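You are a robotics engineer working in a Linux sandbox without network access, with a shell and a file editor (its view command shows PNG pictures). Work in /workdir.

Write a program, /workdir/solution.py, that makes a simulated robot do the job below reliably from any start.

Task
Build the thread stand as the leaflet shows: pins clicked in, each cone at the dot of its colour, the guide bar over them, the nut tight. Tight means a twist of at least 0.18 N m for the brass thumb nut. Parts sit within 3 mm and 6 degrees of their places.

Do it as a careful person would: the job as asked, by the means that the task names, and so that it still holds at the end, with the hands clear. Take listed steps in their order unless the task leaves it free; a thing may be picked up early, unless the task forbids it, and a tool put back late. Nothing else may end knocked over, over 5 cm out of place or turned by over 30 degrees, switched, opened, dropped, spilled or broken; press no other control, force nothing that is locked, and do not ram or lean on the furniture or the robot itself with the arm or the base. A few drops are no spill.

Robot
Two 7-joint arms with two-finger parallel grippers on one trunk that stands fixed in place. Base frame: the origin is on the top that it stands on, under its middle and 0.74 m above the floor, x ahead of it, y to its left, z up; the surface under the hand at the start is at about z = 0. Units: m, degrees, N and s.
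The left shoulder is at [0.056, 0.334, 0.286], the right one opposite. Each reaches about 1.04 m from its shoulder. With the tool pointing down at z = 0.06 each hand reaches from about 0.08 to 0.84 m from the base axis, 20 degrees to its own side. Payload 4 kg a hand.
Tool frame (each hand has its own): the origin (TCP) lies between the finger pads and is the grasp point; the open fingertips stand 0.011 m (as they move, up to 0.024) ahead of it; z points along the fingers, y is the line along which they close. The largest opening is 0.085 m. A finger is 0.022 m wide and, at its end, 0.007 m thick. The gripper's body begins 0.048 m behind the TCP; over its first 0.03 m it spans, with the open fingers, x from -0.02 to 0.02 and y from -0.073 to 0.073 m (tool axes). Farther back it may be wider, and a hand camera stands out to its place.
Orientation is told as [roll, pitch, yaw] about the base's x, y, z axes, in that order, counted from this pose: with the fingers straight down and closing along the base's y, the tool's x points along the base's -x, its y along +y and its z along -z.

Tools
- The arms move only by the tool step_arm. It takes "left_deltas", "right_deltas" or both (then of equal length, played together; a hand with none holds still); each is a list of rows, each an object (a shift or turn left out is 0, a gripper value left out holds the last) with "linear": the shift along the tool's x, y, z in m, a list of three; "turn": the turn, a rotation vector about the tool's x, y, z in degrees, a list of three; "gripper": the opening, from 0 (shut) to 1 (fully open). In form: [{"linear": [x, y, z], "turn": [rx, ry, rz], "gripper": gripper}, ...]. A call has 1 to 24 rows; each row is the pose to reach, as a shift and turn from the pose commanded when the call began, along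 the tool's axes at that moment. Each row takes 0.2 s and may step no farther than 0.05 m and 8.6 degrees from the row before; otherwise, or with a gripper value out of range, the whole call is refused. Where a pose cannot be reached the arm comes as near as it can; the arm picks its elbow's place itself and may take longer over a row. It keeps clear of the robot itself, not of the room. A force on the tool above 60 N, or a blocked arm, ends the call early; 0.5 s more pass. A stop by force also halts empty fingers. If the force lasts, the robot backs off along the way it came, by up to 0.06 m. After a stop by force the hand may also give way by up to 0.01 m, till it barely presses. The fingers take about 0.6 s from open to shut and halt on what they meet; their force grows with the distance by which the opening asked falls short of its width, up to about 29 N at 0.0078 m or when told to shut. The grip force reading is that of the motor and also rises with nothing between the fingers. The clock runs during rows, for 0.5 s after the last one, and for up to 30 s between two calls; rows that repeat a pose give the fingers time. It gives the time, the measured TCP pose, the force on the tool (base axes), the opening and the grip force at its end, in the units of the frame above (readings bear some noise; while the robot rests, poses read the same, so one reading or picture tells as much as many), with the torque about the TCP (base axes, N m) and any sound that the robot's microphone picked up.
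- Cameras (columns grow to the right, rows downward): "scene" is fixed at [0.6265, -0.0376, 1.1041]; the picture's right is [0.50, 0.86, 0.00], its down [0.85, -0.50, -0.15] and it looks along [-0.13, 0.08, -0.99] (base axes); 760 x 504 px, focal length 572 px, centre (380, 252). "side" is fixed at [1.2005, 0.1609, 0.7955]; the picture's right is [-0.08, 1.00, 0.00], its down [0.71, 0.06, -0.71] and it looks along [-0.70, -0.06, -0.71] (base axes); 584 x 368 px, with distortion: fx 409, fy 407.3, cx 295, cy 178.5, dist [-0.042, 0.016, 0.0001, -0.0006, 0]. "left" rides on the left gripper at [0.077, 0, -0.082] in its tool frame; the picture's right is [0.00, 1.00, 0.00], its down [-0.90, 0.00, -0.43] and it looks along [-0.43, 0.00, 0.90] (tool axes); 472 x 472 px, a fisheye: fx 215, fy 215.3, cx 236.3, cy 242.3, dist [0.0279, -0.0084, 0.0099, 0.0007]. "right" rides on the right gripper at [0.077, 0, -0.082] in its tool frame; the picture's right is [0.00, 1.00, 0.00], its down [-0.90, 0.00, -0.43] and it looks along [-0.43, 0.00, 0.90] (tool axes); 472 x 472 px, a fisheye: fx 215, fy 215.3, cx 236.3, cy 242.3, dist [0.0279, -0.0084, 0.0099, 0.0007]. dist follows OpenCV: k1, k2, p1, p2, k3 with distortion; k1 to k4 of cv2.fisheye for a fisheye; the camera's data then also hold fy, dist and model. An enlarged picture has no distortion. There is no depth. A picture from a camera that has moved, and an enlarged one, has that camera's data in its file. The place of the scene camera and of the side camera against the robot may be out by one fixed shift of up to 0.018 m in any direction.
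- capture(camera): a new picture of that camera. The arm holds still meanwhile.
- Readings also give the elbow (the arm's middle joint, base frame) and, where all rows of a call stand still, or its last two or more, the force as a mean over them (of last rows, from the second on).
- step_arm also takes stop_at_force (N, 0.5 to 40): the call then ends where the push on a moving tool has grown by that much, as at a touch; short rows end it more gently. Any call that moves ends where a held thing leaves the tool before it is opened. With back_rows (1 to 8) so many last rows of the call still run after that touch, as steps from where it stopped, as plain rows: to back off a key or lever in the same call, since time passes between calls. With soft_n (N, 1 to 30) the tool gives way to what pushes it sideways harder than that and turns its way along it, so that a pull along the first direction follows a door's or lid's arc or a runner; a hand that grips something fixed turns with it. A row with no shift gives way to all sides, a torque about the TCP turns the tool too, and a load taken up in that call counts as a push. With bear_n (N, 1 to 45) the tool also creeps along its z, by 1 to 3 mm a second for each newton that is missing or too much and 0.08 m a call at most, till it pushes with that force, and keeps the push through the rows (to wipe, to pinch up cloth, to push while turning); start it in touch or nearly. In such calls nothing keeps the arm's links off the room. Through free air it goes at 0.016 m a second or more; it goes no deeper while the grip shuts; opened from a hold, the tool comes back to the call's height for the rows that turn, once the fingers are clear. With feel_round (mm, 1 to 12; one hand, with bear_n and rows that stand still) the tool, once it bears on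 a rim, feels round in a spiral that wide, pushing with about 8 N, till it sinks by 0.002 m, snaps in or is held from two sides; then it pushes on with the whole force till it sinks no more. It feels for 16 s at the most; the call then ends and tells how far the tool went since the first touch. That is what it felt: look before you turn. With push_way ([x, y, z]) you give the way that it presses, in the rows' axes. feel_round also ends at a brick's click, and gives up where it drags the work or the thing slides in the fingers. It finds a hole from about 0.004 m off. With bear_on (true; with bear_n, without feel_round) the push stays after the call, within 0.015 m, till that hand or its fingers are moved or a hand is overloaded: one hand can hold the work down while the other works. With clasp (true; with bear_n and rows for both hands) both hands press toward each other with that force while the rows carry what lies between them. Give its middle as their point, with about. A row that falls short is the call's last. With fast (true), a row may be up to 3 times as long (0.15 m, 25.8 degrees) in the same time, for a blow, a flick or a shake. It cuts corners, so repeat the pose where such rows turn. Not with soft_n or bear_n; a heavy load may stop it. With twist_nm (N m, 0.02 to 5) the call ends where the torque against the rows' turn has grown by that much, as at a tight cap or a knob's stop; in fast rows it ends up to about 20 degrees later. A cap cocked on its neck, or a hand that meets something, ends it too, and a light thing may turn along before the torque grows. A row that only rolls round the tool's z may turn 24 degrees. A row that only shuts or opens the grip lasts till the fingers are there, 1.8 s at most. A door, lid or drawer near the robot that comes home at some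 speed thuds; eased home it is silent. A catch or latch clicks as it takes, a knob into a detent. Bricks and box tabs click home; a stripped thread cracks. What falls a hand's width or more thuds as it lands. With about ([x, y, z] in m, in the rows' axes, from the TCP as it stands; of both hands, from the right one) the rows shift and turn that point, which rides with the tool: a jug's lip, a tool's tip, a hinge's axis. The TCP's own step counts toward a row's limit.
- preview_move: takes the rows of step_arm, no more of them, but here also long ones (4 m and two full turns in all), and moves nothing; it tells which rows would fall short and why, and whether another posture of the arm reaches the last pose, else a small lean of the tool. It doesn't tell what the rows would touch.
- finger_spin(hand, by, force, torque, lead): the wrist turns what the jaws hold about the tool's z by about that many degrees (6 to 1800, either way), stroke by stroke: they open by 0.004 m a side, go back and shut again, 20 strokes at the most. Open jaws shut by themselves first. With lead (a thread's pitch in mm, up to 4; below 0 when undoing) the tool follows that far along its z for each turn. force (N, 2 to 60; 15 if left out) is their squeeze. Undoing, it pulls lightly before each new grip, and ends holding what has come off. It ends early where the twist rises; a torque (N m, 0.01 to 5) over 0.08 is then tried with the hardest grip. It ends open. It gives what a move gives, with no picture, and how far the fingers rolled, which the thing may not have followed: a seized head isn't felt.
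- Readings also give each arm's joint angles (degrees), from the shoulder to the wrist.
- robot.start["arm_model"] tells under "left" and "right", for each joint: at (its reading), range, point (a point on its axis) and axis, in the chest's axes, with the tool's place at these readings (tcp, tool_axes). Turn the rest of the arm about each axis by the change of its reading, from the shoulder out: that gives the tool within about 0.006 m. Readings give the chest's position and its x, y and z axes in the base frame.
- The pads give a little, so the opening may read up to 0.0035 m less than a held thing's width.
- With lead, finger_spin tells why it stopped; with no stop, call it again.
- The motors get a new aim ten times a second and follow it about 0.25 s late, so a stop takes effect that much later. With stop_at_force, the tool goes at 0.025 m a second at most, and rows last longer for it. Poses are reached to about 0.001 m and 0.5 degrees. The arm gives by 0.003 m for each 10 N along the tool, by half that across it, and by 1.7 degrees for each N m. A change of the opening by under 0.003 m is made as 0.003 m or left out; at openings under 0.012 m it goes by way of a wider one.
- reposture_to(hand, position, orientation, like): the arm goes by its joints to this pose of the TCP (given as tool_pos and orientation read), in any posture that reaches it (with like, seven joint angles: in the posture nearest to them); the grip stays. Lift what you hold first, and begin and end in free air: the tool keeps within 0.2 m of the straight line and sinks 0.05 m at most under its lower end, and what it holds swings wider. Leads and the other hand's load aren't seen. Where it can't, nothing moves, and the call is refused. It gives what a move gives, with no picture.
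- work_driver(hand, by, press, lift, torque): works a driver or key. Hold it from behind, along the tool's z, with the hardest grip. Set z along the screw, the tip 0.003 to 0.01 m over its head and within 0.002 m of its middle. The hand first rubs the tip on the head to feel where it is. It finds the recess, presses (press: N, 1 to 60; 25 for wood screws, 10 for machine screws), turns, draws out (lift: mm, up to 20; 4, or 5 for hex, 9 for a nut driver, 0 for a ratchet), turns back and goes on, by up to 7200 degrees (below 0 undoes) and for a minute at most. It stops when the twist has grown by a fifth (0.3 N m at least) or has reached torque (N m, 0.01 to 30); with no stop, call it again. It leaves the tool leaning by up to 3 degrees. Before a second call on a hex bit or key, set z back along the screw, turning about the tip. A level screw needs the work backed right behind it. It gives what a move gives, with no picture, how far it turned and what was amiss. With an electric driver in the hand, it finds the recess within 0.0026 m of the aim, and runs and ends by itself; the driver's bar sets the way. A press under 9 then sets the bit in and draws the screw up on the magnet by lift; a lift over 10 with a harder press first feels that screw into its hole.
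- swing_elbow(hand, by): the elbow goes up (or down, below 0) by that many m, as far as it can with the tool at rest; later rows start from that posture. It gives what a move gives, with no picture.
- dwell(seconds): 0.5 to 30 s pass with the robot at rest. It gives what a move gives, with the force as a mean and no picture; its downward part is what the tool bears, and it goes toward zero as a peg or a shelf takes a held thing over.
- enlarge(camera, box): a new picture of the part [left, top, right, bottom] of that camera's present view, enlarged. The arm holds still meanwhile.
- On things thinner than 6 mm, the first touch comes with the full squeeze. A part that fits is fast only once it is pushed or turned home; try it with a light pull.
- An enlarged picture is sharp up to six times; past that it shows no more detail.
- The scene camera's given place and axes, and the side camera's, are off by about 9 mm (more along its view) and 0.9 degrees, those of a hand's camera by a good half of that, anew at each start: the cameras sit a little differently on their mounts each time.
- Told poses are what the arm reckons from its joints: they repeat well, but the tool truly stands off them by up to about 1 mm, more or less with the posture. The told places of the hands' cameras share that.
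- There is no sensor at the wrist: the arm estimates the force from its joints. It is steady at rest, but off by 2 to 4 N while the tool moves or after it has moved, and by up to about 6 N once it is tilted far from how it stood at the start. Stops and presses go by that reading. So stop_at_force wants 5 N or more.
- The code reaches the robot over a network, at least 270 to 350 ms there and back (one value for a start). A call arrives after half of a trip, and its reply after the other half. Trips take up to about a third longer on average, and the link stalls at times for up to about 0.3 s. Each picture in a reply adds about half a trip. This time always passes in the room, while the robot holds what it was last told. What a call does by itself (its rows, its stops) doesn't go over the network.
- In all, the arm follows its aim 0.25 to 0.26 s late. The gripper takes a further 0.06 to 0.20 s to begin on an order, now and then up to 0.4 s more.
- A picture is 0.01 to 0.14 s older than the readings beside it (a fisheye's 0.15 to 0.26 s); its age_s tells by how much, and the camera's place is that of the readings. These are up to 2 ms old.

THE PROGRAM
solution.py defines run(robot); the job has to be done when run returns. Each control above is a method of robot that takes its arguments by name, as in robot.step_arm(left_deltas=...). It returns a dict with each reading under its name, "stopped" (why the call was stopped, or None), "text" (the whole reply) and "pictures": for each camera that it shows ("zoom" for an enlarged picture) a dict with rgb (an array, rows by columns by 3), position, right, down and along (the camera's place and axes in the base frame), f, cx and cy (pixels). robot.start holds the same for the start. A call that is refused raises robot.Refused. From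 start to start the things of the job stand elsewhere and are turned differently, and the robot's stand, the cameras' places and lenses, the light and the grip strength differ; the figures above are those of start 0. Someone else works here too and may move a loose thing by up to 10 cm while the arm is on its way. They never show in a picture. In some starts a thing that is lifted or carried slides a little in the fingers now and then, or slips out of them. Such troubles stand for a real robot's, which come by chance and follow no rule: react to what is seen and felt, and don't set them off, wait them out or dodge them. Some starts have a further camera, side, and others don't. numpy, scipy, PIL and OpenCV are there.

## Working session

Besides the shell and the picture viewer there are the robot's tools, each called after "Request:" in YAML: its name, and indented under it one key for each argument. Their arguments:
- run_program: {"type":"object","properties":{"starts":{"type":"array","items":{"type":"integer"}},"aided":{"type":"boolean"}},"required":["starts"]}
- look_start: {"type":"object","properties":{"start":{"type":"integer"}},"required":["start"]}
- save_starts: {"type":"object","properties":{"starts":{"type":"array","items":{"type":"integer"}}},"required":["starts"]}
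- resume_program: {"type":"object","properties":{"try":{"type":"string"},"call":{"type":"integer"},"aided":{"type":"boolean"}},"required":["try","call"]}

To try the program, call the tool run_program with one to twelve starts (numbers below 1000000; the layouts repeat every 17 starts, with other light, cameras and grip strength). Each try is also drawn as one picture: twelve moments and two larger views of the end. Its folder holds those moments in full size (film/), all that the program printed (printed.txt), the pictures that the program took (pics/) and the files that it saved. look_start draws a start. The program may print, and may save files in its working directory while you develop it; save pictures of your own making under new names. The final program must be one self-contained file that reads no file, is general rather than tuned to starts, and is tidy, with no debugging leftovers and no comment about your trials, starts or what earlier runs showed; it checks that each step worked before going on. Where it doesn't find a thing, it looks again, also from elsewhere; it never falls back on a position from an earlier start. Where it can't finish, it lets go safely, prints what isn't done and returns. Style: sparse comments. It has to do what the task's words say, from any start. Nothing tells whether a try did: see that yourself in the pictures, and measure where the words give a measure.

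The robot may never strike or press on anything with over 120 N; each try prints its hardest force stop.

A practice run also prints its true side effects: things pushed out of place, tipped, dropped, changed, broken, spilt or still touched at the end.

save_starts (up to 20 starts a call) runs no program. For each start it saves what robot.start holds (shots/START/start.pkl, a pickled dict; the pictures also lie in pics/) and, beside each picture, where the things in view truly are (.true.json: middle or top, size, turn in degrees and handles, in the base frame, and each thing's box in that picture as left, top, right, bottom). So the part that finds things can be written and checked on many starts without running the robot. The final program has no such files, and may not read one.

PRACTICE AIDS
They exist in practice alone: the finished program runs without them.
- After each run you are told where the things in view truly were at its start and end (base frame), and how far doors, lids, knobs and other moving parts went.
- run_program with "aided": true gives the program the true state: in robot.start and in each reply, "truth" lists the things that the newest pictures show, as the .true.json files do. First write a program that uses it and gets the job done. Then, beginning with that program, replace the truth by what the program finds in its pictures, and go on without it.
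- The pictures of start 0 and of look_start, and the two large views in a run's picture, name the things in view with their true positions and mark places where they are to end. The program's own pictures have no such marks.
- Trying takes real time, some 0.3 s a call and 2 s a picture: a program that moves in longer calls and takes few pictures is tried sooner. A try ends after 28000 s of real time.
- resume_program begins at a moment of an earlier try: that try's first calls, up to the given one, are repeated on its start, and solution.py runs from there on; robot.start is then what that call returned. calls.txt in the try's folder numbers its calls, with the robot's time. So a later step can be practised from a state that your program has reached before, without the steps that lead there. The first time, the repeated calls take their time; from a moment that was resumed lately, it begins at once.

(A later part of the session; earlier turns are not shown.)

```bash
cd /workdir && sed -n 520,624p src/f_job.py; cat src/d_arm.py
```

```text
        return True

    def inspect(self, step):
        """Checks by pictures, from several sides if need be, that the part is in its seat."""
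        arm, cell, thing = self.arm, self.cell, step.thing
        for attempt in range(3):
            if attempt and cell.overlook(thing.pose([0, 0, thing.part.top]), 0.24, [arm]) and not self.survey_base():
                cell.seek(cell.base)
            elif self.seen_in_seat(step):
                return
        thing.put(thing.pose, lost=True)
        raise Trouble(f"the {thing} is not in its seat")

    def fit_part(self, step):
        if step.thing.lost:
            self.cell.seek(step.thing, step.nests)
        if not step.seated:
            self.seat_part(step)
        self.inspect(step)
        if step.thing.part is PIN and not self.clicked:
            self.click(step)
        if step.thing.part is NUT:
            self.tighten(step)

    def recover(self, step):
        """Gets the hand clear; a part that will not go in is put down to be taken afresh."""
        arm = self.arm
        self.shunned.append((arm, arm.pose))
        if not arm.held:
            arm.grip(max(arm.opening, step.way.opening))
        if arm.pose.p[2] < 0.4:
            self.withdraw()
        if arm.held:
            step.fumbles += 1
            if step.fumbles % 2 == 0:
                self.put_down(step)

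    def mount(self, step):
        self.shunned, self.cell.mirages, self.cell.heard = [], [], ""
        if step.colour:
            self.choose_cone(step)
        for attempt in range(8):
            try:
                if attempt:
                    self.recover(step)
                return self.fit_part(step)
            except Trouble as trouble:
                print(f"Trouble with the {step}: {trouble}.")
        raise Trouble(f"the {step} could not be fitted")

    def prepare(self):
        """Finds the kit, reads the dots and lists the steps in the leaflet's order."""
        cell = self.cell
        cell.lift_hands()
        cell.survey()
        missing = [part.name for part, count in KIT.items() if len(cell.all(part)) < min(count, len(HOLES))]
        if missing:
            raise Trouble("not found: " + ", ".join(missing))
        for arm in cell.arms * 2:
            with suppress(Trouble):
                self.ready(arm)
                break
        readings = [dots for dots in cell.dot_votes if len(set(dots) - {"black"}) == len(DOTS)]
        if not readings:
            raise Trouble("the dots on the base can't be read")
        base, pins, mast = cell.base, cell.all(PIN), cell.all(MAST)[0]
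        dots = max(readings, key=readings.count)
        steps = [Step(pin, base, hole - UP * WAYS[PIN].entry, base) for pin, hole in zip(pins, HOLES)]
        steps += [Step(holder, pin, UP * WAYS[PIN].entry, base) for holder, pin in zip(cell.all(HOLDER), pins)]
        steps += [Step(cone, base, hole + UP * 5.5 * MM, base, dot) for cone, dot, hole in zip(cell.all(CONE), dots, HOLES)]
        steps += [Step(mast, base, SOCKET - UP * WAYS[MAST].entry, base), Step(cell.all(BAR)[0], mast, UP * SHOULDER, base),
                  Step(cell.all(NUT)[0], mast, UP * (SHOULDER + BAR.top), base)]
        self.steps = steps

    def build(self):
        if not self.steps:
            self.prepare()
        while self.steps:
            self.mount(self.steps[0])
            self.done.append(self.steps.pop(0))
        self.straighten(*self.done[-2:])

    def leave(self):
        """Puts down what is held and takes the hands clear."""
        arm = self.arm
        with suppress(Trouble):
            if arm.held:
                self.put_down(self.steps[0])
        with suppress(Trouble):
            if arm.held:
                self.set_free(arm.pose.raised(-arm.held.points[:, 2].min()))
            arm.grip(max(arm.opening, 0.05))
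        for arm in self.cell.arms:
            with suppress(Trouble):
                arm.park()


def run(robot):
    job = Job(robot)
    try:
        job.build()
    except Trouble as trouble:
        print(f"Not finished: {trouble}.")
        print("Not done:", ", ".join(map(str, job.steps)) or ("setting the mast upright" if job.done else "all steps"))
    job.leave()


FULL_OPEN = 0.085
TRUNK_RADIUS = 0.06
FOREARM_RADIUS = 0.05


class Arm:
    def __init__(self, cell, hand):
        self.cell, self.hand = cell, hand
        self.kin = Kinematics(cell.reply, hand)
        self.wide = View(cell.reply["pictures"][hand])
        self.mounts = [self.pose.inv() * self.wide.told]
        self.mount = self.mounts[0]
        self.correction = np.zeros(6)
        self.calibrated = False
        self.held, self.width = None, 0.0
        self.commanded, self.agreed = self.pose, 1

    def reading(self, name):
        return np.array(self.cell.reply[f"{self.hand}_{name}"], float)

    @property
    def pose(self):
        turn = Rotation.from_euler("xyz", self.reading("orientation"), degrees=True)
        return Pose(self.reading("tool_pos"), turn.as_matrix() @ TOOL_DOWN)

    @property
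    def opening(self):
        return float(np.clip(self.reading("opening"), 0, FULL_OPEN))

    def bearing(self, point):
        return heading(np.array(point[:2]) - self.kin.shoulder[:2])

    def balls(self, pose=None, fingers_only=False):
        balls = hand_balls(self.opening)
        balls = balls[balls[:, 2] > -0.08] if fingers_only else balls
        balls[:, :3] = (pose or self.pose)(balls[:, :3])
        return balls

    def clearance(self, poses, opening=None, skip=(), load=True):
        """For each pose, the least distance of the hand and its load from anything else."""
        balls = hand_balls(self.opening if opening is None else opening)
        if self.held and load:
            carried = self.held.part.balls.copy()
            carried[:, :3] = self.held.local(carried[:, :3])
            balls = np.vstack([balls, carried])
        points = np.concatenate([[pose(balls[:, :3]) for pose in poses], self.kin.forearms(poses)], 1)
        radii = np.r_[balls[:, 3], [FOREARM_RADIUS] * 3]
        gaps = np.minimum(points[..., 2], np.hypot(points[..., 0], points[..., 1]) - TRUNK_RADIUS)
        gaps = np.minimum(gaps, self.cell.unknown_distance(points))
        for thing in self.cell.others(self.held):
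            if thing not in skip:
                corners = thing.points
                near = ((points > corners.min(0) - 0.12) & (points < corners.max(0) + 0.12)).all(-1)
                gaps[near] = np.minimum(gaps[near], thing.distance(points[near]))
        for other in self.cell.arms:
            if other is not self and np.linalg.norm(points[:, 0] - other.pose.p, axis=1).min() < 0.45:
                for *centre, radius in other.balls():
                    gaps = np.minimum(gaps, np.linalg.norm(points - centre, axis=-1) - radius)
        return (gaps - radii).min(1)

    def margin(self, pose):
        return self.kin.margin(self.kin.solve(pose))

    def track(self, asked=None):
        """Rows count from the commanded pose, about which the readings scatter."""
        shift, turn = self.pose.gap(asked) if asked else (1, 0)
        self.agreed = min(self.agreed + 1, 4) if shift < 1.4 * MM and turn < 1 else 1
        self.commanded = (asked or self.pose).toward(self.pose, 1 / self.agreed)

    def act(self, name, **arguments):
        reply = self.cell.call(name, hand=self.hand, **arguments)
        self.track()
        return reply

    def play(self, poses, opening=None, **options):
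        """Runs through the poses, a row each; True unless the robot stopped it."""
        for first in range(0, len(poses), 24):
            batch = poses[first:first + 24]
            steps = [self.commanded.inv() * pose for pose in batch]
            rows = [{"linear": step.p.round(6).tolist(), "turn": turn_of(step.R).round(4).tolist()} for step in steps]
            if opening is not None:
                rows[0]["gripper"] = float(np.clip(opening / FULL_OPEN, 0, 1))
            stopped = self.cell.call("step_arm", **{f"{self.hand}_deltas": rows}, **options)["stopped"]
            if any(any(row["linear"] + row["turn"]) for row in rows) or options:
                self.track(None if stopped or "bear_n" in options else batch[-1])
            if self.held and (self.opening < 0.5 * self.width or "left the tool" in str(stopped)):
                thing, self.held = self.held, None
                thing.put(thing.pose, lost=True)
                raise Trouble(f"the {thing} slipped out of the fingers")
            if stopped:
                return False
        return True

    def slide(self, goal, step=0.02, **options):
        """A straight move."""
        start = self.commanded
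        shift, turn = start.gap(goal)
        count = max(1, math.ceil(shift / step), math.ceil(turn / 7))
        return self.play([start.toward(goal, k / count) for k in range(1, count + 1)], **options)

    def reach(self, goal, step=0.02):
        """A straight move through free air, repeated if it falls short."""
        for _ in range(3):
            if self.slide(goal, step) and self.pose.gap(goal)[0] < 1.4 * MM and self.pose.gap(goal)[1] < 1:
                return
        raise Trouble(f"the {self.hand} arm did not get there")

    def creep(self, goal, step, force=10):
        """A straight move that ends at a touch; True if there was none."""
        return self.slide(goal, step, stop_at_force=force)

    def bear(self, force, rows=5, sway=0.0, **options):
        """Presses down; swaying round frees a part that binds."""
        circuit = [self.commanded.moved(rot(UP, turn) @ [sway, 0, 0]) for turn in range(0, 360, 45) for _ in range(2) if sway]
        down = self.commanded.R.T @ -UP
        return self.play(circuit + [self.commanded] * rows, bear_n=force, push_way=down.tolist(), **options)

    def grip(self, opening):
        self.play([self.commanded] * 2, opening)

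    def route(self, goal, height, pull):
        """Up, across and down; pull draws the high part toward the middle of the reach and rights the hand."""
        start = self.commanded
        (yaw0, *tilt0), (yaw1, *tilt1) = split(start), split(goal)
        yaw0 += 360 * math.floor((self.bearing(start.p) - yaw0) / 360 + 1)
        yaw1 += 360 * math.floor((self.bearing(goal.p) - yaw1) / 360 + 1)
        corners = [np.r_[start.p, yaw0, tilt0], np.r_[goal.p, yaw1, tilt1]]
        if height:
            above = [np.r_[c[:2], max(c[2], height), c[3:]] for c in corners]
            for corner in above:
                outward = corner[:2] - self.kin.shoulder[:2]
                corner[:2] -= unit(outward) * pull * np.sign(np.linalg.norm(outward) - 0.45)
                corner[4] *= 1 - pull / 0.1
            corners[1:1] = above
        corners = np.array(corners)
        legs = np.diff(corners, axis=0)
        rows = np.maximum(np.linalg.norm(legs[:, :3], axis=1) / (0.03 if self.held else 0.042),
                          (np.hypot(legs[:, 3], legs[:, 4]) + abs(legs[:, 5])) / 7.5)
        marks = np.r_[0, np.cumsum(rows + 1e-6)]
        ramp = np.r_[0.3, 0.65, np.ones(max(0, math.ceil(marks[-1] - 1.9))), 0.65, 0.3]
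        at = np.cumsum(ramp) / ramp.sum() * marks[-1]
        path = np.array([np.interp(at, marks, column) for column in corners.T]).T
        return [tool_pose(row[:3], *row[3:]) for row in path[:-1]] + [goal]

    def can_follow(self, path):
        joints = [self.kin.solve(pose) for pose in path]
        if min(map(self.kin.margin, joints)) < min(2, self.margin(self.pose) - 1):
            return False
        return all(a is None or b is None or abs(a - b).max() < 90 for a, b in zip(joints, joints[1:]))

    def travel(self, goal, opening=None):
        """Goes through free air by the lowest clear route."""
        wide = max(self.opening, opening or 0)
        ends = self.clearance([self.pose, goal], wide)
        low = min(self.pose.p[2], goal.p[2])
        best = None
        for pull, height in itertools.product((0, 0.05, 0.1), [0, *np.arange(low + 0.03, 0.56, 0.03)]):
            path = self.route(goal, height, pull)
            way = np.array([[np.linalg.norm(pose.p - end.p) for end in (self.pose, goal)] for pose in path])
            wanted = np.minimum(self.cell.berth, (ends - 2 * MM + 0.12 * np.maximum(way - 0.03, 0)).min(1))
            lack = (wanted - self.clearance(path, wide)).max()
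            if (best is None or lack < best[0]) and self.can_follow(path):
                best = lack, path
                if lack <= 0:
                    break
        if best is None or best[0] > 0.6 * self.cell.berth:
            raise Trouble(f"the {self.hand} arm has no clear route")
        if not self.play(best[1] + [goal], opening):
            raise Trouble(f"the {self.hand} arm was stopped on its way")
        self.raise_elbow()
        if self.pose.gap(goal)[0] > 0.03 or self.pose.gap(goal)[1] > 15:
            raise Trouble(f"the {self.hand} arm did not get there")
        if self.agreed == 1:
            self.reach(goal)

    def raise_elbow(self):
        """Returns the elbow to the top, which the plans assume."""
        joints = self.kin.solve(self.pose)
        if joints is not None and np.linalg.norm(self.kin.forward(joints)[1][3] - self.reading("elbow")) > 0.06:
            self.act("swing_elbow", by=0.3)

    @property
    def park_pose(self):
        bearing = 55 * np.sign(self.kin.shoulder[1])
        return tool_pose([*(self.kin.shoulder + rot(UP, bearing) @ [0.4, 0, 0])[:2], 0.44], bearing + 180)

    def park(self):
        goal = self.park_pose
        if self.pose.gap(goal)[0] < 0.02:
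            return
        if self.pose.p[2] < 0.4:
            outward = self.pose.p[:2] - self.kin.shoulder[:2]
            spot = self.kin.shoulder[:2] + unit(outward) * np.clip(np.linalg.norm(outward), 0.3, 0.55)
            bearing = self.bearing(spot)
            self.travel(tool_pose([*spot, 0.42], bearing + np.clip((split(self.pose)[0] - bearing) % 360, 30, 330)))
        orientation = Rotation.from_matrix(goal.R @ TOOL_DOWN).as_euler("xyz", degrees=True)
        self.act("reposture_to", position=goal.p.tolist(), orientation=orientation.tolist(),
                 like=self.kin.solve(goal).tolist())

    def preview(self, pose):
        """The view that the camera would have from a tool pose, without its picture."""
        self.wide.camera, self.wide.balls = (pose * self.mount).nudged(self.correction), self.balls(pose, True)
        return self.wide

    def look(self, points, border=0.012):
        """An enlarged picture of these points from the hand's camera."""
        wide, points = self.preview(self.pose), np.atleast_2d(points)
        pad = wide.picture["f"] * border / np.linalg.norm(points - wide.camera.p, axis=1).min()
        picture = self.cell.enlarge(self.hand, wide, wide.project(points), pad)
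        if len(self.mounts) < 30:
            self.mounts.append(self.pose.inv() * picture_pose(picture))
            turns = Rotation.from_matrix([m.R for m in self.mounts])
            self.mount = Pose(np.median([m.p for m in self.mounts], axis=0), turns.mean().as_matrix())
        view = View(picture, self.correction, wide.balls)
        view.tool = view.told * self.mount.inv()
        return view

    def aim(self, point, distance, yaw, lean):
        """The tool pose from which the camera looks straight at a point."""
        pose = tool_pose(point, yaw, lean)
        return pose.moved(-pose.R @ self.mount([0, 0, distance]))
```

```bash
cd /workdir && cat src/c_vision.py
```

```text
def picture_pose(picture):
    axes = np.array([picture["right"], picture["down"], picture["along"]], float).T
    return Pose(picture["position"], Rotation.from_matrix(axes).as_matrix())


def lens(picture, points):
    """Pixels of points given in the camera's own frame."""
    x, y, z = np.moveaxis(points, -1, 0)
    if picture.get("model") == "fisheye":
        r = np.hypot(x, y) + 1e-12
        angle = np.arctan2(r, z)
        scale = angle * np.polyval([*picture["dist"][3::-1], 1], angle ** 2) / r
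    else:
        scale = 1 / np.maximum(z, 1e-4)
    fx, fy = picture["f"], picture.get("fy", picture["f"])
    return np.stack([picture["cx"] + fx * x * scale, picture["cy"] + fy * y * scale], -1)


def apart(part, a, b):
    """How far a part moves at most from one pose to the other."""
    return np.linalg.norm(a(part.balls[:, :3]) - b(part.balls[:, :3]), axis=1).max()


def edge_field(rgb):
    """The direction of the sharp edges, as vectors at twice their angle."""
    gx, gy = (cv2.Sobel(rgb, cv2.CV_32F, *order) / 8 for order in ((1, 0), (0, 1)))
    power = (gx * gx + gy * gy).sum(-1)
    ridge = np.maximum(np.sqrt(power) - cv2.GaussianBlur(np.sqrt(power), (0, 0), 2), 0)
    weight = ridge / (ridge + 0.8) / (power + 1)
    return np.dstack([(gx * gx - gy * gy).sum(-1), 2 * (gx * gy).sum(-1)]) * weight[..., None]


def patch_field(part, rgb, cell):
    """Where the picture shows thread or brass, or else grey patches no wider than the part."""
    r, g, b = np.moveaxis(rgb, -1, 0)
    if part in (CONE, NUT):
        patch = np.clip((np.hypot(2 * r - g - b, math.sqrt(3) * (g - b)) / (r + g + b + 1) - 0.45) / 0.15, 0, 1)
    else:
        disc = cv2.getStructuringElement(cv2.MORPH_ELLIPSE, (int((2 * part.radius + 0.01) / cell) | 1,) * 2)
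        patch = np.tanh(cv2.morphologyEx(b - r / 2, cv2.MORPH_TOPHAT, disc) / 20)
    return np.dstack([patch, 0 * patch]).astype(np.float32)


def patch_stencil(part):
    """Points in and around a lying part, weighted for and against, the ends most."""
    points = np.array(list(itertools.product([0], np.arange(-40, 41) * MM, np.arange(-10, 260) * MM)))
    gap = part.distance(points)
    weight = np.where(abs(points[:, 2] - part.middle[2]) > part.middle[2] - 0.025, 3, 1)
    inside, around = weight * (gap < -MM), weight * (gap > 1.5 * MM) * (gap < 7 * MM)
    values = inside / inside.sum() - around / around.sum()
    return points[values != 0], np.c_[values, 0 * values][values != 0]


class Fit:
    """seen: the share of a part that nothing hides; support: the share of that which the picture bears out."""

    def __init__(self, pose, support=0.0, seen=0.0):
        self.pose, self.support, self.seen = pose, support, seen
        self.seen_at, self.colour = pose, None

    def good(self, support=0.7, seen=0.3):
        return self.support >= support and self.seen >= seen


class View:
    """A picture with its camera's corrected place; balls are the fingers that block it."""

    def __init__(self, picture, correction=np.zeros(6), balls=()):
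        self.picture, self.balls = picture, balls
        self.tool = None
        self.told = picture_pose(picture)
        self.camera = self.told.nudged(correction)
        self.rgb = cv2.GaussianBlur(np.asarray(picture["rgb"], np.float32), (0, 0), 0.6)

    def project(self, points):
        return lens(self.picture, self.camera.inv()(points))

    def onto_table(self, points):
        """Where the lines of sight through these points meet the table."""
        rays = points - self.camera.p
        return points - rays * points[..., 2:] / rays[..., 2:]

    def pixel(self, point):
        return max(self.camera.inv()(point)[2], 0.02) / self.picture["f"]

    def shows(self, points, border=4):
        uv = self.project(points)
        return ((uv > border) & (uv < np.array(self.rgb.shape[1::-1]) - border)).all(-1)

    def sample(self, uv):
        flat = (uv.reshape(-1, uv.shape[-2], 2) - 0.5).astype(np.float32)
        colours = [ndimage.map_coordinates(self.rgb[..., k], flat[..., ::-1].transpose(2, 0, 1), order=1,
                                           mode="nearest") for k in range(3)]
        return np.stack(colours, -1).reshape(*uv.shape[:-1], 3)

    def colour(self, pose, edges):
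        points = pose(edges[:, :3])
        return np.median(self.sample(self.project(points)[None])[0], axis=0)

    def unblocked(self, points):
        """Which points lie in the picture and not behind the fingers."""
        rays = points - self.camera.p
        free, lengths, rays = self.shows(points), np.linalg.norm(rays, axis=-1), unit(rays)
        for *centre, radius in self.balls:
            offset = centre - self.camera.p
            along = rays @ offset
            free &= (along > lengths) | (offset @ offset - along ** 2 > (radius + 0.7 * MM) ** 2)
        return free

    def free(self, points, own, others):
        """Which points nothing hides."""
        rays = unit(self.camera.p - points)
        steps = np.r_[1, 2, 3.5, 5, 7, np.arange(10, 130, 4), np.arange(130, 280, 6)] * MM
        march = points[:, None] + rays[:, None] * steps[:, None]
        free = self.unblocked(points) & (own.distance(march) > -0.25 * MM).all(1)
        low, high = march[..., :2].min((0, 1)), march[..., :2].max((0, 1))
        for other in others:
            reach = other.part.radius + other.part.top * math.sin(math.radians(other.pose.tilt)) + 0.01
            if (other.pose.p[:2] > low - reach).all() and (other.pose.p[:2] < high + reach).all():
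                free &= (other.distance(march) > np.minimum(1.5 * MM, 0.2 * steps) - 0.5 * MM).all(1)
        return free

    def find_edges(self, points, tangents, polarity, reach):
        """Looks across each edge; gives the pixels found, the normals and which were found."""
        uv = self.project(points)
        along = unit(self.project(points + tangents * 1e-4) - uv)
        normal = np.c_[-along[:, 1], along[:, 0]]
        offsets = np.arange(-math.ceil(2 * reach) - 3, math.ceil(2 * reach) + 3.5) / 2
        strip = uv[:, None, None] + np.array([-1.2, 0, 1.2])[:, None, None] * along[:, None, None]
        colours = self.sample(strip + offsets[:, None] * normal[:, None, None])
        across = (colours[:, :, 4:] - colours[:, :, :-4]).mean(1) / 2
        sideways = np.linalg.norm(colours[:, 2, 2:-2] - colours[:, 0, 2:-2], axis=-1) / 2.4
        size = np.linalg.norm(across, axis=-1)
        strength = np.where(polarity[:, None] == 0, size, across.sum(-1) / math.sqrt(3) * polarity[:, None])
        offsets = offsets[2:-2]
        peak = (strength[:, 1:-1] >= strength[:, :-2]) & (strength[:, 1:-1] > strength[:, 2:])
        peak &= (strength[:, 1:-1] > 2.5) & (sideways[:, 1:-1] < 0.6 * size[:, 1:-1] + 0.7)
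        merit = peak * np.sqrt(abs(strength[:, 1:-1])) * np.exp(-0.7 * (offsets[1:-1] / reach) ** 2)
        rows, best = np.arange(len(uv)), merit.argmax(1) + 1
        a, b, c = (strength[rows, best + k] for k in (-1, 0, 1))
        offset = offsets[best] + 0.25 * np.clip((c - a) / np.maximum(2 * b - a - c, 1e-6), -1, 1)
        return uv + normal * offset[:, None], normal, merit.max(1) > 0

    def fit(self, part, pose, slack, reach=4 * MM, others=()):
        """Fits a part's edges. slack: how far it may be off along (m) and about (degrees) its axes."""
        slack = np.maximum(np.r_[slack[:3], np.radians(slack[3:])], 1e-6)
        step, pixel = np.zeros(6), self.pixel(pose(part.middle))
        reach = max(reach / pixel, 2.5)
        for stage, span in enumerate((reach, reach * 0.6, max(reach / 3, 2), max(reach / 6, 1.5), 1.5)):
            now = pose.nudged(step)
            if stage in (0, 2):
                edges = part.edges_from(now.inv()(self.camera.p))
                total = edges[:, 7].sum()
                riders = [Thing(t.part, now * t.local) if getattr(t.parent, "part", None) is part else t for t in others]
                edges = edges[self.free(now(edges[:, :3]), Thing(part, now), riders)]
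                if len(edges) < 8:
                    return Fit(pose)
            found, normal, valid = self.find_edges(now(edges[:, :3]), edges[:, 3:6] @ now.R.T, edges[:, 6], span)

            def misses(x):
                return ((self.project(pose.nudged(x)(edges[:, :3])) - found) * normal).sum(1)

            miss = misses(step)
            slopes = np.array([(misses(step + d) - miss) / 1e-5 for d in np.eye(6) * 1e-5]).T
            change = np.zeros(6)
            for scale in np.maximum(span * np.array([1, 0.5, 0.3, 0.25, 0.25]), 0.5):
                weight = valid * edges[:, 7] / (1 + ((miss + slopes @ change) / scale) ** 2) ** 2 / (2 * scale) ** 2
                normal_matrix = slopes.T @ (slopes * weight[:, None]) + np.diag(slack ** -2)
                change = -np.linalg.solve(normal_matrix, slopes.T @ (weight * miss) + step / slack ** 2)
            step += change
        hit = valid & (abs(misses(step)) < max(1.0, 0.3 * MM / pixel))
        weight = edges[:, 7]
        return Fit(pose.nudged(step), weight[hit].sum() / weight.sum(), weight.sum() / total)

    def rank(self, edges, shifts, turns, blur):
        """How well the edges match the picture at each of many poses."""
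        field = cv2.GaussianBlur(edge_field(self.rgb), (0, 0), blur)
        scores = []
        for first in range(0, len(shifts), 2000):
            p, R = shifts[first:first + 2000], turns[first:first + 2000]
            points = np.einsum("nij,kj->nki", R, edges[:, :3]) + p[:, None]
            uv = self.project(points)
            tx, ty = np.moveaxis(unit(self.project(points + np.einsum("nij,kj->nki", R, edges[:, 3:6]) * 1e-4) - uv), -1, 0)
            seen = cv2.remap(field, (uv - 0.5).astype(np.float32), None, cv2.INTER_LINEAR)
            scores.append((seen[..., 0] * (ty * ty - tx * tx) - seen[..., 1] * 2 * tx * ty) @ edges[:, 7])
        return np.concatenate(scores) / edges[:, 7].sum()

    def best_of(self, part, poses, slack, others=(), most=5):
        """Fits a part from the likeliest of many poses around the first."""
        edges = part.edges_from(poses[0].inv()(self.camera.p))
        edges = edges[self.free(poses[0](edges[:, :3]), Thing(part, poses[0]), others)]
        if len(edges) < 8:
            return Fit(poses[0])
        blur = max(1.0, 0.5 * MM / self.pixel(poses[0](part.middle)))
        scores = self.rank(edges, np.array([p.p for p in poses]), np.array([p.R for p in poses]), blur)
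        starts = []
        for i in np.argsort(-scores)[:200]:
            if len(starts) < most and all(apart(part, poses[i], other) > 2.5 * MM for other in starts):
                starts.append(poses[i])
        return max((self.fit(part, pose, slack, 1.5 * MM, others) for pose in starts), key=lambda f: f.support)

    def candidates(self, part, guess, radius, swing, most):
        """Likely poses: the guess, shifted by up to the radius and spun by up to the swing.
        A standing part is matched by the edges of its top, a lying one by its patch of colour."""
        lying, centre = guess.lying, guess(part.middle)
        z = centre[2] if lying else guess.p[2] + part.top
        extent = np.linalg.norm((guess(part.balls[:, :3]) - centre)[:, :2], axis=1).max()
        step, swing = min(6, 0.16 / extent), min(swing, 180 if lying else part.period / 2)
        fine = max(0.8 * self.pixel([*centre[:2], z]), 0.4 * MM)
        shrink = max(1, round(min(extent / 40, 1.8 * MM) / fine))
        cell = fine * shrink
        size = cv2.getOptimalDFTSize(int(2 * (radius + extent) / cell) + 24)
        axis = (np.arange(size * shrink) - (size // 2 + 0.5) * shrink + 0.5) * fine
        grid = np.stack(np.broadcast_arrays(centre[0] + axis[None], centre[1] + axis[:, None], z), -1)
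        uv = (self.project(grid) - 0.5).astype(np.float32)
        flat = cv2.remap(self.rgb, uv[..., 0], uv[..., 1], cv2.INTER_LINEAR, borderMode=cv2.BORDER_REPLICATE)
        if lying:
            field = patch_field(part, cv2.resize(flat, (size, size), interpolation=cv2.INTER_AREA), cell)
            field *= self.unblocked(grid[::shrink, ::shrink])[..., None]
            points, values = patch_stencil(part)
        else:
            field = cv2.resize(edge_field(flat) * self.shows(grid, 1)[..., None], (size, size), interpolation=cv2.INTER_AREA)
            field = cv2.GaussianBlur(field, (0, 0), 1.1) - cv2.GaussianBlur(field, (0, 0), 6)
            edges = part.edges[abs(part.edges[:, 2] - part.top) < MM]
            points = edges[:, :3]
        spectrum = cv2.dft(field, flags=cv2.DFT_COMPLEX_OUTPUT)
        best, best_spin = np.zeros((size, size), np.float32), np.zeros((size, size))
        for spin in np.linspace(-swing, swing, 1 + 2 * math.ceil(swing / step)):
            pose = guess.spun(spin, centre)
            if not lying:
                tx, ty, _ = pose.R @ edges[:, 3:6].T
                values = np.c_[ty * ty - tx * tx, -2 * tx * ty] / len(edges)
            x, y, _ = np.round((pose(points) - centre) / cell).astype(int).T
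            stencil = np.zeros((size, size, 2), np.float32)
            np.add.at(stencil, (y % size, x % size), values)
            product = cv2.mulSpectrums(spectrum, cv2.dft(stencil, flags=cv2.DFT_COMPLEX_OUTPUT), 0, conjB=True)
            score = cv2.idft(product, flags=cv2.DFT_SCALE)[..., 0]
            best_spin[score > best] = spin
            best = np.maximum(best, score)
        axis = (np.arange(size) - size // 2) * cell
        best *= np.hypot(axis[None], axis[:, None]) <= radius
        peaks = best == ndimage.maximum_filter(best, int((40 if lying else 6) * MM / cell) | 1)
        ranked = sorted(zip(*np.nonzero(peaks & (best > max(0.025, 0.45 * best.max())))), key=lambda ij: -best[ij])
        return [Fit(guess.spun(best_spin[i, j], centre).moved([axis[j], axis[i], 0]), best[i, j], 1.0) for i, j in ranked[:most]]

    def fit_fallen(self, part, pose, others):
        """Fits a part that may rest with one side higher."""
        middle = pose * Pose(part.middle)
        if pose.lying:
            poses = scatter(middle, [0, 3 * MM, 8 * MM, 9, 15, 0], [MM, 1.5 * MM, 2 * MM, 3, 5, 1])
            slack = [5 * MM, 3 * MM, 4 * MM, 3, 5, 0]
        else:
            poses = scatter(middle, [4 * MM, 4 * MM, 0, 16, 16, 3], [2 * MM] * 3 + [4, 4, 1.5])
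            slack = [3 * MM, 3 * MM, 8 * MM, 4, 4, 2]
        return self.best_of(part, [p * Pose(-part.middle) for p in poses], slack, others, 2)


HUES = {"red": 0, "yellow": 48, "green": 130, "blue": 220}


def name_colour(shares):
    r, g, b = shares
    hue = heading([2 * r - g - b, math.sqrt(3) * (g - b)])
    return "black" if np.ptp(shares) < 0.23 else min(HUES, key=lambda name: abs(wrap(hue - HUES[name])))


def cone_colour(view, pose):
    """The thread's colour against the white of the core."""
    return name_colour(view.colour(pose, circle(0, 0, 91, 16.5)) / (view.colour(pose, circle(0, 0, 105, 9.6)) + 1))


def dot_colours(view, pose):
    """The dots' colours against the grey of the plate."""
    ratios = [view.colour(pose, circle(*dot / MM, 3)) / (view.colour(pose, circle(*dot / MM, 8.3)) + 1) for dot in DOTS]
    return tuple(name_colour(ratio / ratio.max()) for ratio in ratios)


def amid_wood(view, thing, others):
    """A hand's camera shows the table on both sides of a thing, except where known things hide it."""
    radius, top = thing.part.radius / MM, thing.part.top / MM
    for side in (-1, 1):
        ends = [((0, y, 0), (0, y, top)) if thing.pose.lying else ((-20, y, top), (20, y, top))
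                for y in side * (radius + np.array([7, 14, 21]))]
        points = view.onto_table(thing.pose(np.vstack([line(a, b, count=12)[:, :3] for a, b in ends])))
        r, _, b = view.sample(view.project(points)[None])[0].T
        hidden = view.unblocked(points) & ~view.free(points, thing, others)
        if np.mean(hidden | (r > 1.43 * b)) < 0.65:
            return False
    return True


def looks_right(view, part, pose):
    """Tells a part from a chance match of edges by its shades."""
    def shade(*shape):
        return view.colour(pose, shape[0](*shape[1:]))

    if pose.lying:
        return True
    if part in CAPS:
        face = shade(circle, 0, 0, part.top / MM, 1 if part is PIN else 6)
        return face.min() > max(100, 0.78 * face.max())
    if part is BASE:
        return len(set(dot_colours(view, pose)) - {"black"}) >= 2
    if part is BLOCK:
        r, g, b = shade(rectangle, 0, 0, 26, 90, 25) / (shade(rectangle, 0, 0, 0, 125, 60) + 1)
        return r > 0.8 * b and 0.2 < g < 0.85
    if part is BAR:
        stem, eyelets = shade(rectangle, 0, -30, 10, 6, 15), [shade(circle, x, -65, 10, 3.8) for x in (-78, 0, 78)]
        crossbar = shade(rectangle, 0, -65, 10, 65, 3)
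        return min(map(sum, eyelets)) > 1.2 * stem.sum() and np.ptp(stem / (crossbar + 1)) < 0.3 * stem.sum() / crossbar.sum()
    if part is NUT:
        face = shade(circle, 0, 0, 15, 9)
        return shade(circle, 0, 0, 15, 1.2).sum() < 0.7 * face.sum() and face[0] >= face[2]
    if part is HOLDER:
        return shade(circle, 0, 0, 50, 2.5).sum() < 0.7 * shade(circle, 0, 0, 50, 8.5).sum()
    return True
```

```bash
cd /workdir && cat src/a_geom.py src/b_parts.py
```

```text
"""Builds the thread stand: pins, cone holders, cones, mast, guide bar, thumb nut."""
import itertools
import math
from contextlib import suppress

import cv2
import numpy as np
from scipy import ndimage
from scipy.optimize import least_squares
from scipy.spatial import ConvexHull
from scipy.spatial.transform import Rotation

MM = 0.001
UP = np.array([0.0, 0.0, 1.0])
HANDS = ("left", "right")
TOOL_DOWN = np.diag([-1.0, 1.0, -1.0])


class Trouble(Exception):
    """A step did not work; it may be tried again."""


def wrap(angle, period=360.0):
    return (angle + period / 2) % period - period / 2


def unit(v):
    return v / (np.linalg.norm(v, axis=-1, keepdims=True) + 1e-12)


def heading(v):
    return math.degrees(math.atan2(v[1], v[0]))


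def rot(axis, degrees):
    x, y, z = axis
    k = np.array([[0.0, -z, y], [z, 0.0, -x], [-y, x, 0.0]])
    a = math.radians(degrees)
    return np.eye(3) + math.sin(a) * k + (1 - math.cos(a)) * k @ k


def turn_of(matrix):
    return Rotation.from_matrix(matrix).as_rotvec(degrees=True)


class Pose:
    def __init__(self, p, R=None):
        self.p = np.array(p, float)
        self.R = np.eye(3) if R is None else np.array(R, float)

    def __mul__(self, other):
        return Pose(self.p + self.R @ other.p, self.R @ other.R)

    def __call__(self, points):
        return np.asarray(points, float) @ self.R.T + self.p

    def inv(self):
        return Pose(-self.R.T @ self.p, self.R.T)

    def moved(self, shift):
        return Pose(self.p + shift, self.R)

    def raised(self, dz):
        return self.moved(UP * dz)

    def nudged(self, step):
        """Shifted and turned (radians) along its own axes."""
        return self * Pose(step[:3], Rotation.from_rotvec(step[3:6]).as_matrix())

    def spun(self, degrees, point):
        """Turned about the plumb line through a point."""
        turn = rot(UP, degrees)
        return Pose(point + turn @ (self.p - point), turn @ self.R)

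    def toward(self, other, share):
        turn = Rotation.from_rotvec(turn_of(self.R.T @ other.R) * share, degrees=True)
        return Pose(self.p + (other.p - self.p) * share, self.R @ turn.as_matrix())

    def gap(self, other):
        return np.linalg.norm(self.p - other.p), np.linalg.norm(turn_of(self.R.T @ other.R))

    @property
    def yaw(self):
        return heading(self.R[:, 0])

    @property
    def tilt(self):
        return math.degrees(math.acos(np.clip(self.R[2, 2], -1, 1)))

    @property
    def lying(self):
        return self.tilt > 45


def scatter(pose, spans, steps):
    """Poses within the spans along (m) and about (degrees) a pose's axes, itself first."""
    ranges = [sorted(np.arange(-round(span / step), round(span / step) + 1) * step, key=abs) for span, step in zip(spans, steps)]
    turns = Rotation.from_rotvec(list(itertools.product(*ranges[3:])), degrees=True).as_matrix()
    shifts = pose(list(itertools.product(*ranges[:3])))
    return [Pose(p, R) for R in pose.R @ turns for p in shifts]


def upright(p, yaw=0.0):
    return Pose(p, rot(UP, yaw))


def tool_pose(p, yaw, lean=0.0, roll=0.0):
    """Fingers down; a lean above 0 lifts the side with the camera."""
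    return Pose(p, rot(UP, yaw) @ rot((1, 0, 0), roll) @ rot((0, 1, 0), lean) @ TOOL_DOWN)


def split(pose):
    """Yaw, lean and roll of a tool pose."""
    x, y, z = pose.R[2]
    return heading(pose.R[:, 1]) - 90, math.degrees(math.atan2(x, -z)), math.degrees(math.asin(y))


class Kinematics:
    """One arm's joints, for planning with the elbow up."""

    def __init__(self, start, hand):
        model = start["arm_model"][hand]
        chest = Pose(start["chest position"], np.array(start["chest axes"]).T)
        self.at = np.array(model["at"], float)
        self.low, self.high = np.array(model["range"], float).T
        self.points = chest(model["point"])
        self.axes = unit(np.array(model["axis"], float) @ chest.R.T)
        self.tool = chest * Pose(model["tcp"], Rotation.from_matrix(np.array(model["tool_axes"]).T).as_matrix())
        self.shoulder = np.array([*self.points[0, :2], self.points[1, 2]])
        self.upper = np.linalg.norm(self.points[3] - self.points[1])
        self.fore = np.linalg.norm(self.points[5] - self.points[3])
        self.hand = np.linalg.norm(self.tool.p - self.points[5])
        self.home = np.array([0.0, 30.0, 0.0, 80.0, 0.0, 70.0, 0.0])

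    def forward(self, q):
        R, t = np.eye(3), np.zeros(3)
        points, axes = np.empty((7, 3)), np.empty((7, 3))
        for i in range(7):
            points[i], axes[i] = R @ self.points[i] + t, R @ self.axes[i]
            turn = rot(axes[i], q[i] - self.at[i])
            R, t = turn @ R, turn @ (t - points[i]) + points[i]
        return Pose(t, R) * self.tool, points, axes

    def forearms(self, poses):
        """Points along the forearm for each tool pose."""
        wrists = np.array([pose.p - pose.R[:, 2] * self.hand for pose in poses])
        way = unit(wrists - self.shoulder)
        reach = np.linalg.norm(wrists - self.shoulder, axis=1, keepdims=True)
        along = (self.upper ** 2 - self.fore ** 2 + reach ** 2) / (2 * reach)
        rise = np.sqrt(np.maximum(self.upper ** 2 - along ** 2, 0))
        elbows = self.shoulder + way * along + unit(UP - way * way[:, 2:]) * rise
        return np.stack([wrists + (elbows - wrists) * share for share in (0.15, 0.3, 0.5)], 1)

    def solve(self, pose):
        """Joint angles with the elbow up, or None where the pose is out of reach."""
        to_wrist = pose.p - pose.R[:, 2] * self.hand - self.shoulder
        reach = np.linalg.norm(to_wrist)
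        if not abs(self.upper - self.fore) + 0.02 < reach < self.upper + self.fore - 0.004:
            return None
        q = self.home.copy()
        _, points, axes = self.forward(q)
        q[0] = wrap(heading(to_wrist) - heading(np.cross(axes[1], UP))) * np.sign(axes[0, 2])
        q[3] = math.degrees(math.acos((reach ** 2 - self.upper ** 2 - self.fore ** 2) / (2 * self.upper * self.fore)))
        q[1] = math.degrees(math.acos(to_wrist[2] / reach) - math.asin(self.fore * math.sin(math.radians(q[3])) / reach))
        _, points, axes = self.forward(q)
        fore, z = unit(points[5] - points[3]), pose.R[:, 2]
        bend = math.degrees(math.acos(np.clip(fore @ z, -1, 1)))
        q[5] = bend
        q[4] = self._angle(axes[4], self.forward(q)[0].R[:, 2], z)
        now, _, axes = self.forward(q)
        q[6] = self._angle(axes[6], now.R[:, 0], pose.R[:, 0])
        return q

    @staticmethod
    def _angle(axis, a, b):
        return math.degrees(math.atan2(axis @ np.cross(a, b), a @ b - (a @ axis) * (b @ axis)))

    def margin(self, q):
        """Degrees to the nearest joint limit or stretched elbow."""
        if q is None:
            return -99.0
        return min((q - self.low).min(), (self.high - q).min(), q[3] - 15, q[5] - 5, 100 - abs(q[4]))


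# Shapes of the parts, given in mm with z up from the part's foot. An edge is a row of
# point, tangent, polarity (+1: darker inside, -1: brighter inside, 0: either) and weight.

def circle(x, y, z, r, polarity=0, weight=1.0):
    a = np.linspace(0, 2 * np.pi, int(np.clip(5 * r, 20, 56)), endpoint=False)
    c, s, o = np.cos(a), np.sin(a), np.ones_like(a)
    return np.c_[(x + r * c) * MM, (y + r * s) * MM, z * MM * o, -s, c, 0 * o, polarity * o, weight * o]


def line(a, b, polarity=0, weight=1.0, count=None):
    a, b = np.array(a, float), np.array(b, float)
    count = count or int(np.clip(np.linalg.norm(b - a) / 5, 7, 36))
    t = np.linspace(0.15, 0.85, count)[:, None] if count <= 8 else (np.arange(count)[:, None] + 0.5) / count
    return np.c_[(a + (b - a) * t) * MM, np.tile([*unit(b - a), polarity, weight], (count, 1))]


def outline(corners, z, polarity=0, weight=1.0):
    return np.vstack([line((*a, z), (*b, z), polarity, weight) for a, b in zip(corners, corners[1:] + corners[:1])])


def rectangle(x, y, z, hx, hy, polarity=0, weight=1.0):
    return outline([(x - hx, y - hy), (x + hx, y - hy), (x + hx, y + hy), (x - hx, y + hy)], z, polarity, weight)


class Part:
    """boxes: (x, y, half x, half y, z0, z1); rounds and flanks: (z0, z1, r0, r1) about the z axis;
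    period: the turn after which it looks the same; tilts: those at which it comes to rest when dropped."""

    def __init__(self, name, top, edges, boxes=(), rounds=(), flanks=(), period=0, tilts=(0,)):
        self.name, self.top, self.period, self.tilts = name, top * MM, period, tilts
        self.edges = np.vstack(edges)
        self.boxes, self.rounds, self.flanks = (np.array(s, float) * MM for s in (boxes, rounds, flanks))
        self.radius = np.linalg.norm(self.edges[:, :2], axis=1).max()
        balls = []
        for z0, z1, r0, r1 in self.rounds:
            for t, a in itertools.product(np.linspace(0, 1, 2 + int((z1 - z0) / 0.02)), np.arange(8) * np.pi / 4):
                r = r0 + (r1 - r0) * t
                balls.append((r * math.cos(a), r * math.sin(a), z0 + (z1 - z0) * t, 0))
            balls.append((0, 0, z0, 0))
        for x, y, hx, hy, z0, z1 in self.boxes:
            spans = ((x - hx, x + hx), (y - hy, y + hy), (z0, z1), (0, 0))
            balls += itertools.product(*({*np.linspace(a, b, 2 + int((b - a) / 0.02))} for a, b in spans))
        self.balls = np.array(balls)
        self.middle = (self.balls.min(0) + self.balls.max(0))[:3] / 2
        spans = [*self.rounds, *((z0, z1, hx, hx) for _, _, hx, _, z0, z1 in self.boxes)]
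        self.keel = np.vstack([np.linspace((r0, 0, z0), (r1, 0, z1), 2 + int((z1 - z0) / (2 * MM))) for z0, z1, r0, r1 in spans])

    def resting(self, place, level=0.0, tilt=0.0):
        """Its pose on a level top, with its middle over a place."""
        pose = Pose([0, 0, 0], rot((0, 1, 0), tilt))
        return pose.moved([*(place[:2] - pose(self.middle)[:2]), level - pose(self.balls[:, :3])[:, 2].min()])

    def distance(self, points):
        x, y, z = np.moveaxis(points, -1, 0)
        nearest = np.full(x.shape, 9.0)
        gaps = [(abs(x - cx) - hx, abs(y - cy) - hy, abs(z - (z0 + z1) / 2) - (z1 - z0) / 2)
                for cx, cy, hx, hy, z0, z1 in self.boxes]
        gaps += [(np.hypot(x, y) - np.interp(z, (z0, z1), (r0, r1)), abs(z - (z0 + z1) / 2) - (z1 - z0) / 2)
                 for z0, z1, r0, r1 in self.rounds]
        for gap in map(np.array, gaps):
            outside = np.sqrt((np.maximum(gap, 0) ** 2).sum(0))
            nearest = np.minimum(nearest, outside + np.minimum(gap.max(0), 0))
        return nearest

    def edges_from(self, eye):
        """The fixed edges and the outlines of the round flanks as seen from a point."""
        edges = [self.edges]
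        for z0, z1, r0, r1 in self.flanks:
            cosine = (r0 + (r1 - r0) / (z1 - z0) * (eye[2] - z0)) / max(np.hypot(*eye[:2]), 1e-6)
            if abs(cosine) < 0.8:
                for a in math.atan2(eye[1], eye[0]) + math.acos(cosine) * np.array([1, -1]):
                    c, s = math.cos(a), math.sin(a)
                    ends = np.array([[r0 * c, r0 * s, z0], [r1 * c, r1 * s, z1]]) / MM
                    edges.append(line(*ends, count=18))
        return np.vstack(edges)


PLATE_TOP = 20 * MM
HOLES = [np.array([x, 0.0, 20.0]) * MM for x in (-78, 0, 78)]
DOTS = [np.array([x, -37.4, 20.3]) * MM for x in (-78, 0, 78)]
SOCKET = np.array([0.0, 65.0, 48.0]) * MM
PIN_SEATS = [np.array([x, 0.0, 6.0]) * MM for x in (-75, -28, 19)]
MAST_SEAT = np.array([72.0, 0.0, 4.0]) * MM
SHOULDER = 225 * MM
REST_TOP = 14 * MM

BASE = Part(
    "base", 20,
    [circle(x, 0, 20, 5.2, 1) for x in (-78, 0, 78)] + [circle(x, -37.4, 20.3, 6) for x in (-78, 0, 78)]
    + [rectangle(0, 65, 48, 7.2, 7.2, 1), rectangle(0, 19.3, 20, 118, 67, 0, 0.15),
       rectangle(0, 19.3, 0, 118, 67, 0, 0.05)],
    boxes=[(0, 19.3, 118, 67, 0, 20), (0, 65, 13.7, 13.7, 20, 48)], period=360)
BLOCK = Part(
    "pin block", 26, [rectangle(0, 0, 26, 100, 35), rectangle(0, 0, 0, 100, 35, 0, 0.3)],
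    boxes=[(0, 0, 100, 35, 0, 26)], period=180)
PIN = Part(
    "pin", 90, [circle(0, 0, 90, 4), circle(0, 0, 89, 5), circle(0, 0, 1, 5)],
    rounds=[(0, 89, 5, 5), (89, 90, 5, 4)], flanks=[(2, 86, 5, 5)], tilts=(0, 90))
HOLDER = Part(
    "cone holder", 50,
    [circle(0, 0, 50, 5.3, 1), circle(0, 0, 50, 12, 0, 0.3), circle(0, 0, 4.3, 19.6, 0, 0.3),
     circle(0, 0, 4.3, 26, 0, 0.6), circle(0, 0, -0.4, 26, 0, 0.6)],
    rounds=[(0, 4, 26, 26), (4, 46, 19.5, 14.3), (46, 50, 14.3, 12)], flanks=[(14, 44, 18.3, 14.55)],
    tilts=(0, 105.6))
CONE = Part(
    "cone", 105,
    [circle(0, 0, 105, 8.1, 1), circle(0, 0, 104.4, 11, 0, 0.3), circle(0, 0, 90, 19.8, 0, 0.4), circle(0, 0, 10, 29, 0, 0.4)],
    rounds=[(0, 10, 23, 22), (10, 90, 29, 19.8), (90, 105, 12.5, 11)], flanks=[(14, 86, 28.5, 20.3)],
    tilts=(0, 96.6))
MAST = Part(
    "mast", 225,
    [rectangle(0, 0, 225, 7, 7), rectangle(0, 0, 1, 7, 7), circle(0, 0, 245, 1.8, 0, 0.3)]
    + [line((x, y, 2), (x, y, 222)) for x in (-7, 7) for y in (-7, 7)],
    boxes=[(0, 0, 7, 7, 0, 225), (0, 0, 4.5, 4.5, 225, 234)], rounds=[(234, 245, 3, 3)], flanks=[(235, 243, 3, 3)],
    period=90, tilts=(0, 90))
STUD = Part(
    "stud", 245, [circle(0, 0, 245, 1.8), circle(0, 0, 243.8, 3, 0, 0.5), circle(0, 0, 234.3, 3, 0, 0.5)],
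    rounds=[(234, 243.8, 3, 3), (243.8, 245, 3, 1.8)], flanks=[(235, 243, 3, 3)])
BAR = Part(
    "guide bar", 10,
    [circle(x, -65, 10.3, r, p) for x in (-78, 0, 78) for r, p in ((5.2, -1), (2.5, 1))]
    + [rectangle(0, 0, 10, 4.7, 4.7, 0, 0.3),
       outline([(-88, -72), (88, -72), (88, -58), (12, -58), (12, 12), (-12, 12), (-12, -58), (-88, -58)], 10, 0, 0.3)],
    boxes=[(0, -65, 88, 7, 0, 10), (0, -23, 12, 35, 0, 10)], period=360)
NUT = Part(
    "nut", 15, [circle(0, 0, 15, 3.2, 1), circle(0, 0, 15, 13.8, 0, 0.5), circle(0, 0, 3.4, 13.7, 0, 0.2)],
    rounds=[(0, 3, 7, 7), (3, 15, 13.8, 13.8)], tilts=(0, 90))

# The flanks of a standing rod mirror the ground, so from afar only its cap tells.
CAPS = {
    PIN: Part("pin", 90, [circle(0, 0, 90, 4.15)], rounds=[(80, 89, 5, 5)]),
    MAST: Part("mast", 225, [rectangle(0, 0, 225, 7, 7)], boxes=[(0, 0, 7, 7, 215, 225), (0, 0, 4.5, 4.5, 225, 234)],
               rounds=[(234, 245, 3, 3)])}


class Thing:
    """A part at a place: loose, or fixed to the thing or hand that carries it."""

    def __init__(self, part, pose, parent=None, colour=None):
        self.part, self.local, self.parent, self.colour = part, pose, parent, colour
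        self.lost = False

    @property
    def pose(self):
        return self.parent.pose * self.local if self.parent else self.local

    def put(self, pose, parent=None, lost=False):
        self.parent, self.lost = parent, lost
        self.local = parent.pose.inv() * pose if parent else pose

    @property
    def middle(self):
        return self.pose(self.part.middle)

    @property
    def points(self):
        return self.pose(self.part.balls[:, :3])

    def distance(self, points):
        return self.part.distance(self.pose.inv()(points))

    def __str__(self):
        return f"{self.colour} {self.part.name}" if self.colour else self.part.name


def fingertip(opening):
    """How far the fingertips stand ahead of the TCP."""
    return 0.011 + math.sqrt(0.05715 ** 2 - (opening / 2 - 0.0057) ** 2) - 0.0437


def hand_balls(opening):
    """The hand as balls (x, y, z, radius) in the tool frame; the pads come first."""
    y, tip = opening / 2 / MM, fingertip(opening) / MM
    pads = [(x, y + 3.7, tip - z, 3.7) for x in (-7.5, 0, 7.5) for z in (3.5, 11, 18.5, 26, 33.5)]
    side = [(x, y + 9, tip - z, 5.5) for x in (-6, 6) for z in (11, 20, 29)]
    for t in np.linspace(0, 1, 5):
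        side += [(x, y + 22 + (38 - y) * t, (tip - 43) * (1 - t) - 82 * t, 9.5) for x in (-6, 6)]
        side += [(x, y + 10 + (3 - y) * t, (tip - 43) * (1 - t) - 76 * t, 9) for x in (-11, 11)]
    side += [(0, 14, -65, 20), (0, 34, -76, 18), (0, 14, -100, 27), (-41, 7, -88, 14), (-41, 7, -103, 14),
             (62, 32, -146, 18), (62, 10, -146, 18)]
    middle = [(0, 0, -z, r) for z, r in ((120, 39), (150, 39), (185, 40), (225, 44), (270, 48), (310, 50))]
    middle += [(73, 0, -95, 17), (87, 0, -92, 17), (50, 0, -110, 12)]
    mirror = np.array([1, -1, 1, 1])
    return np.vstack([pads, pads * mirror, side, side * mirror, middle]) * MM
```

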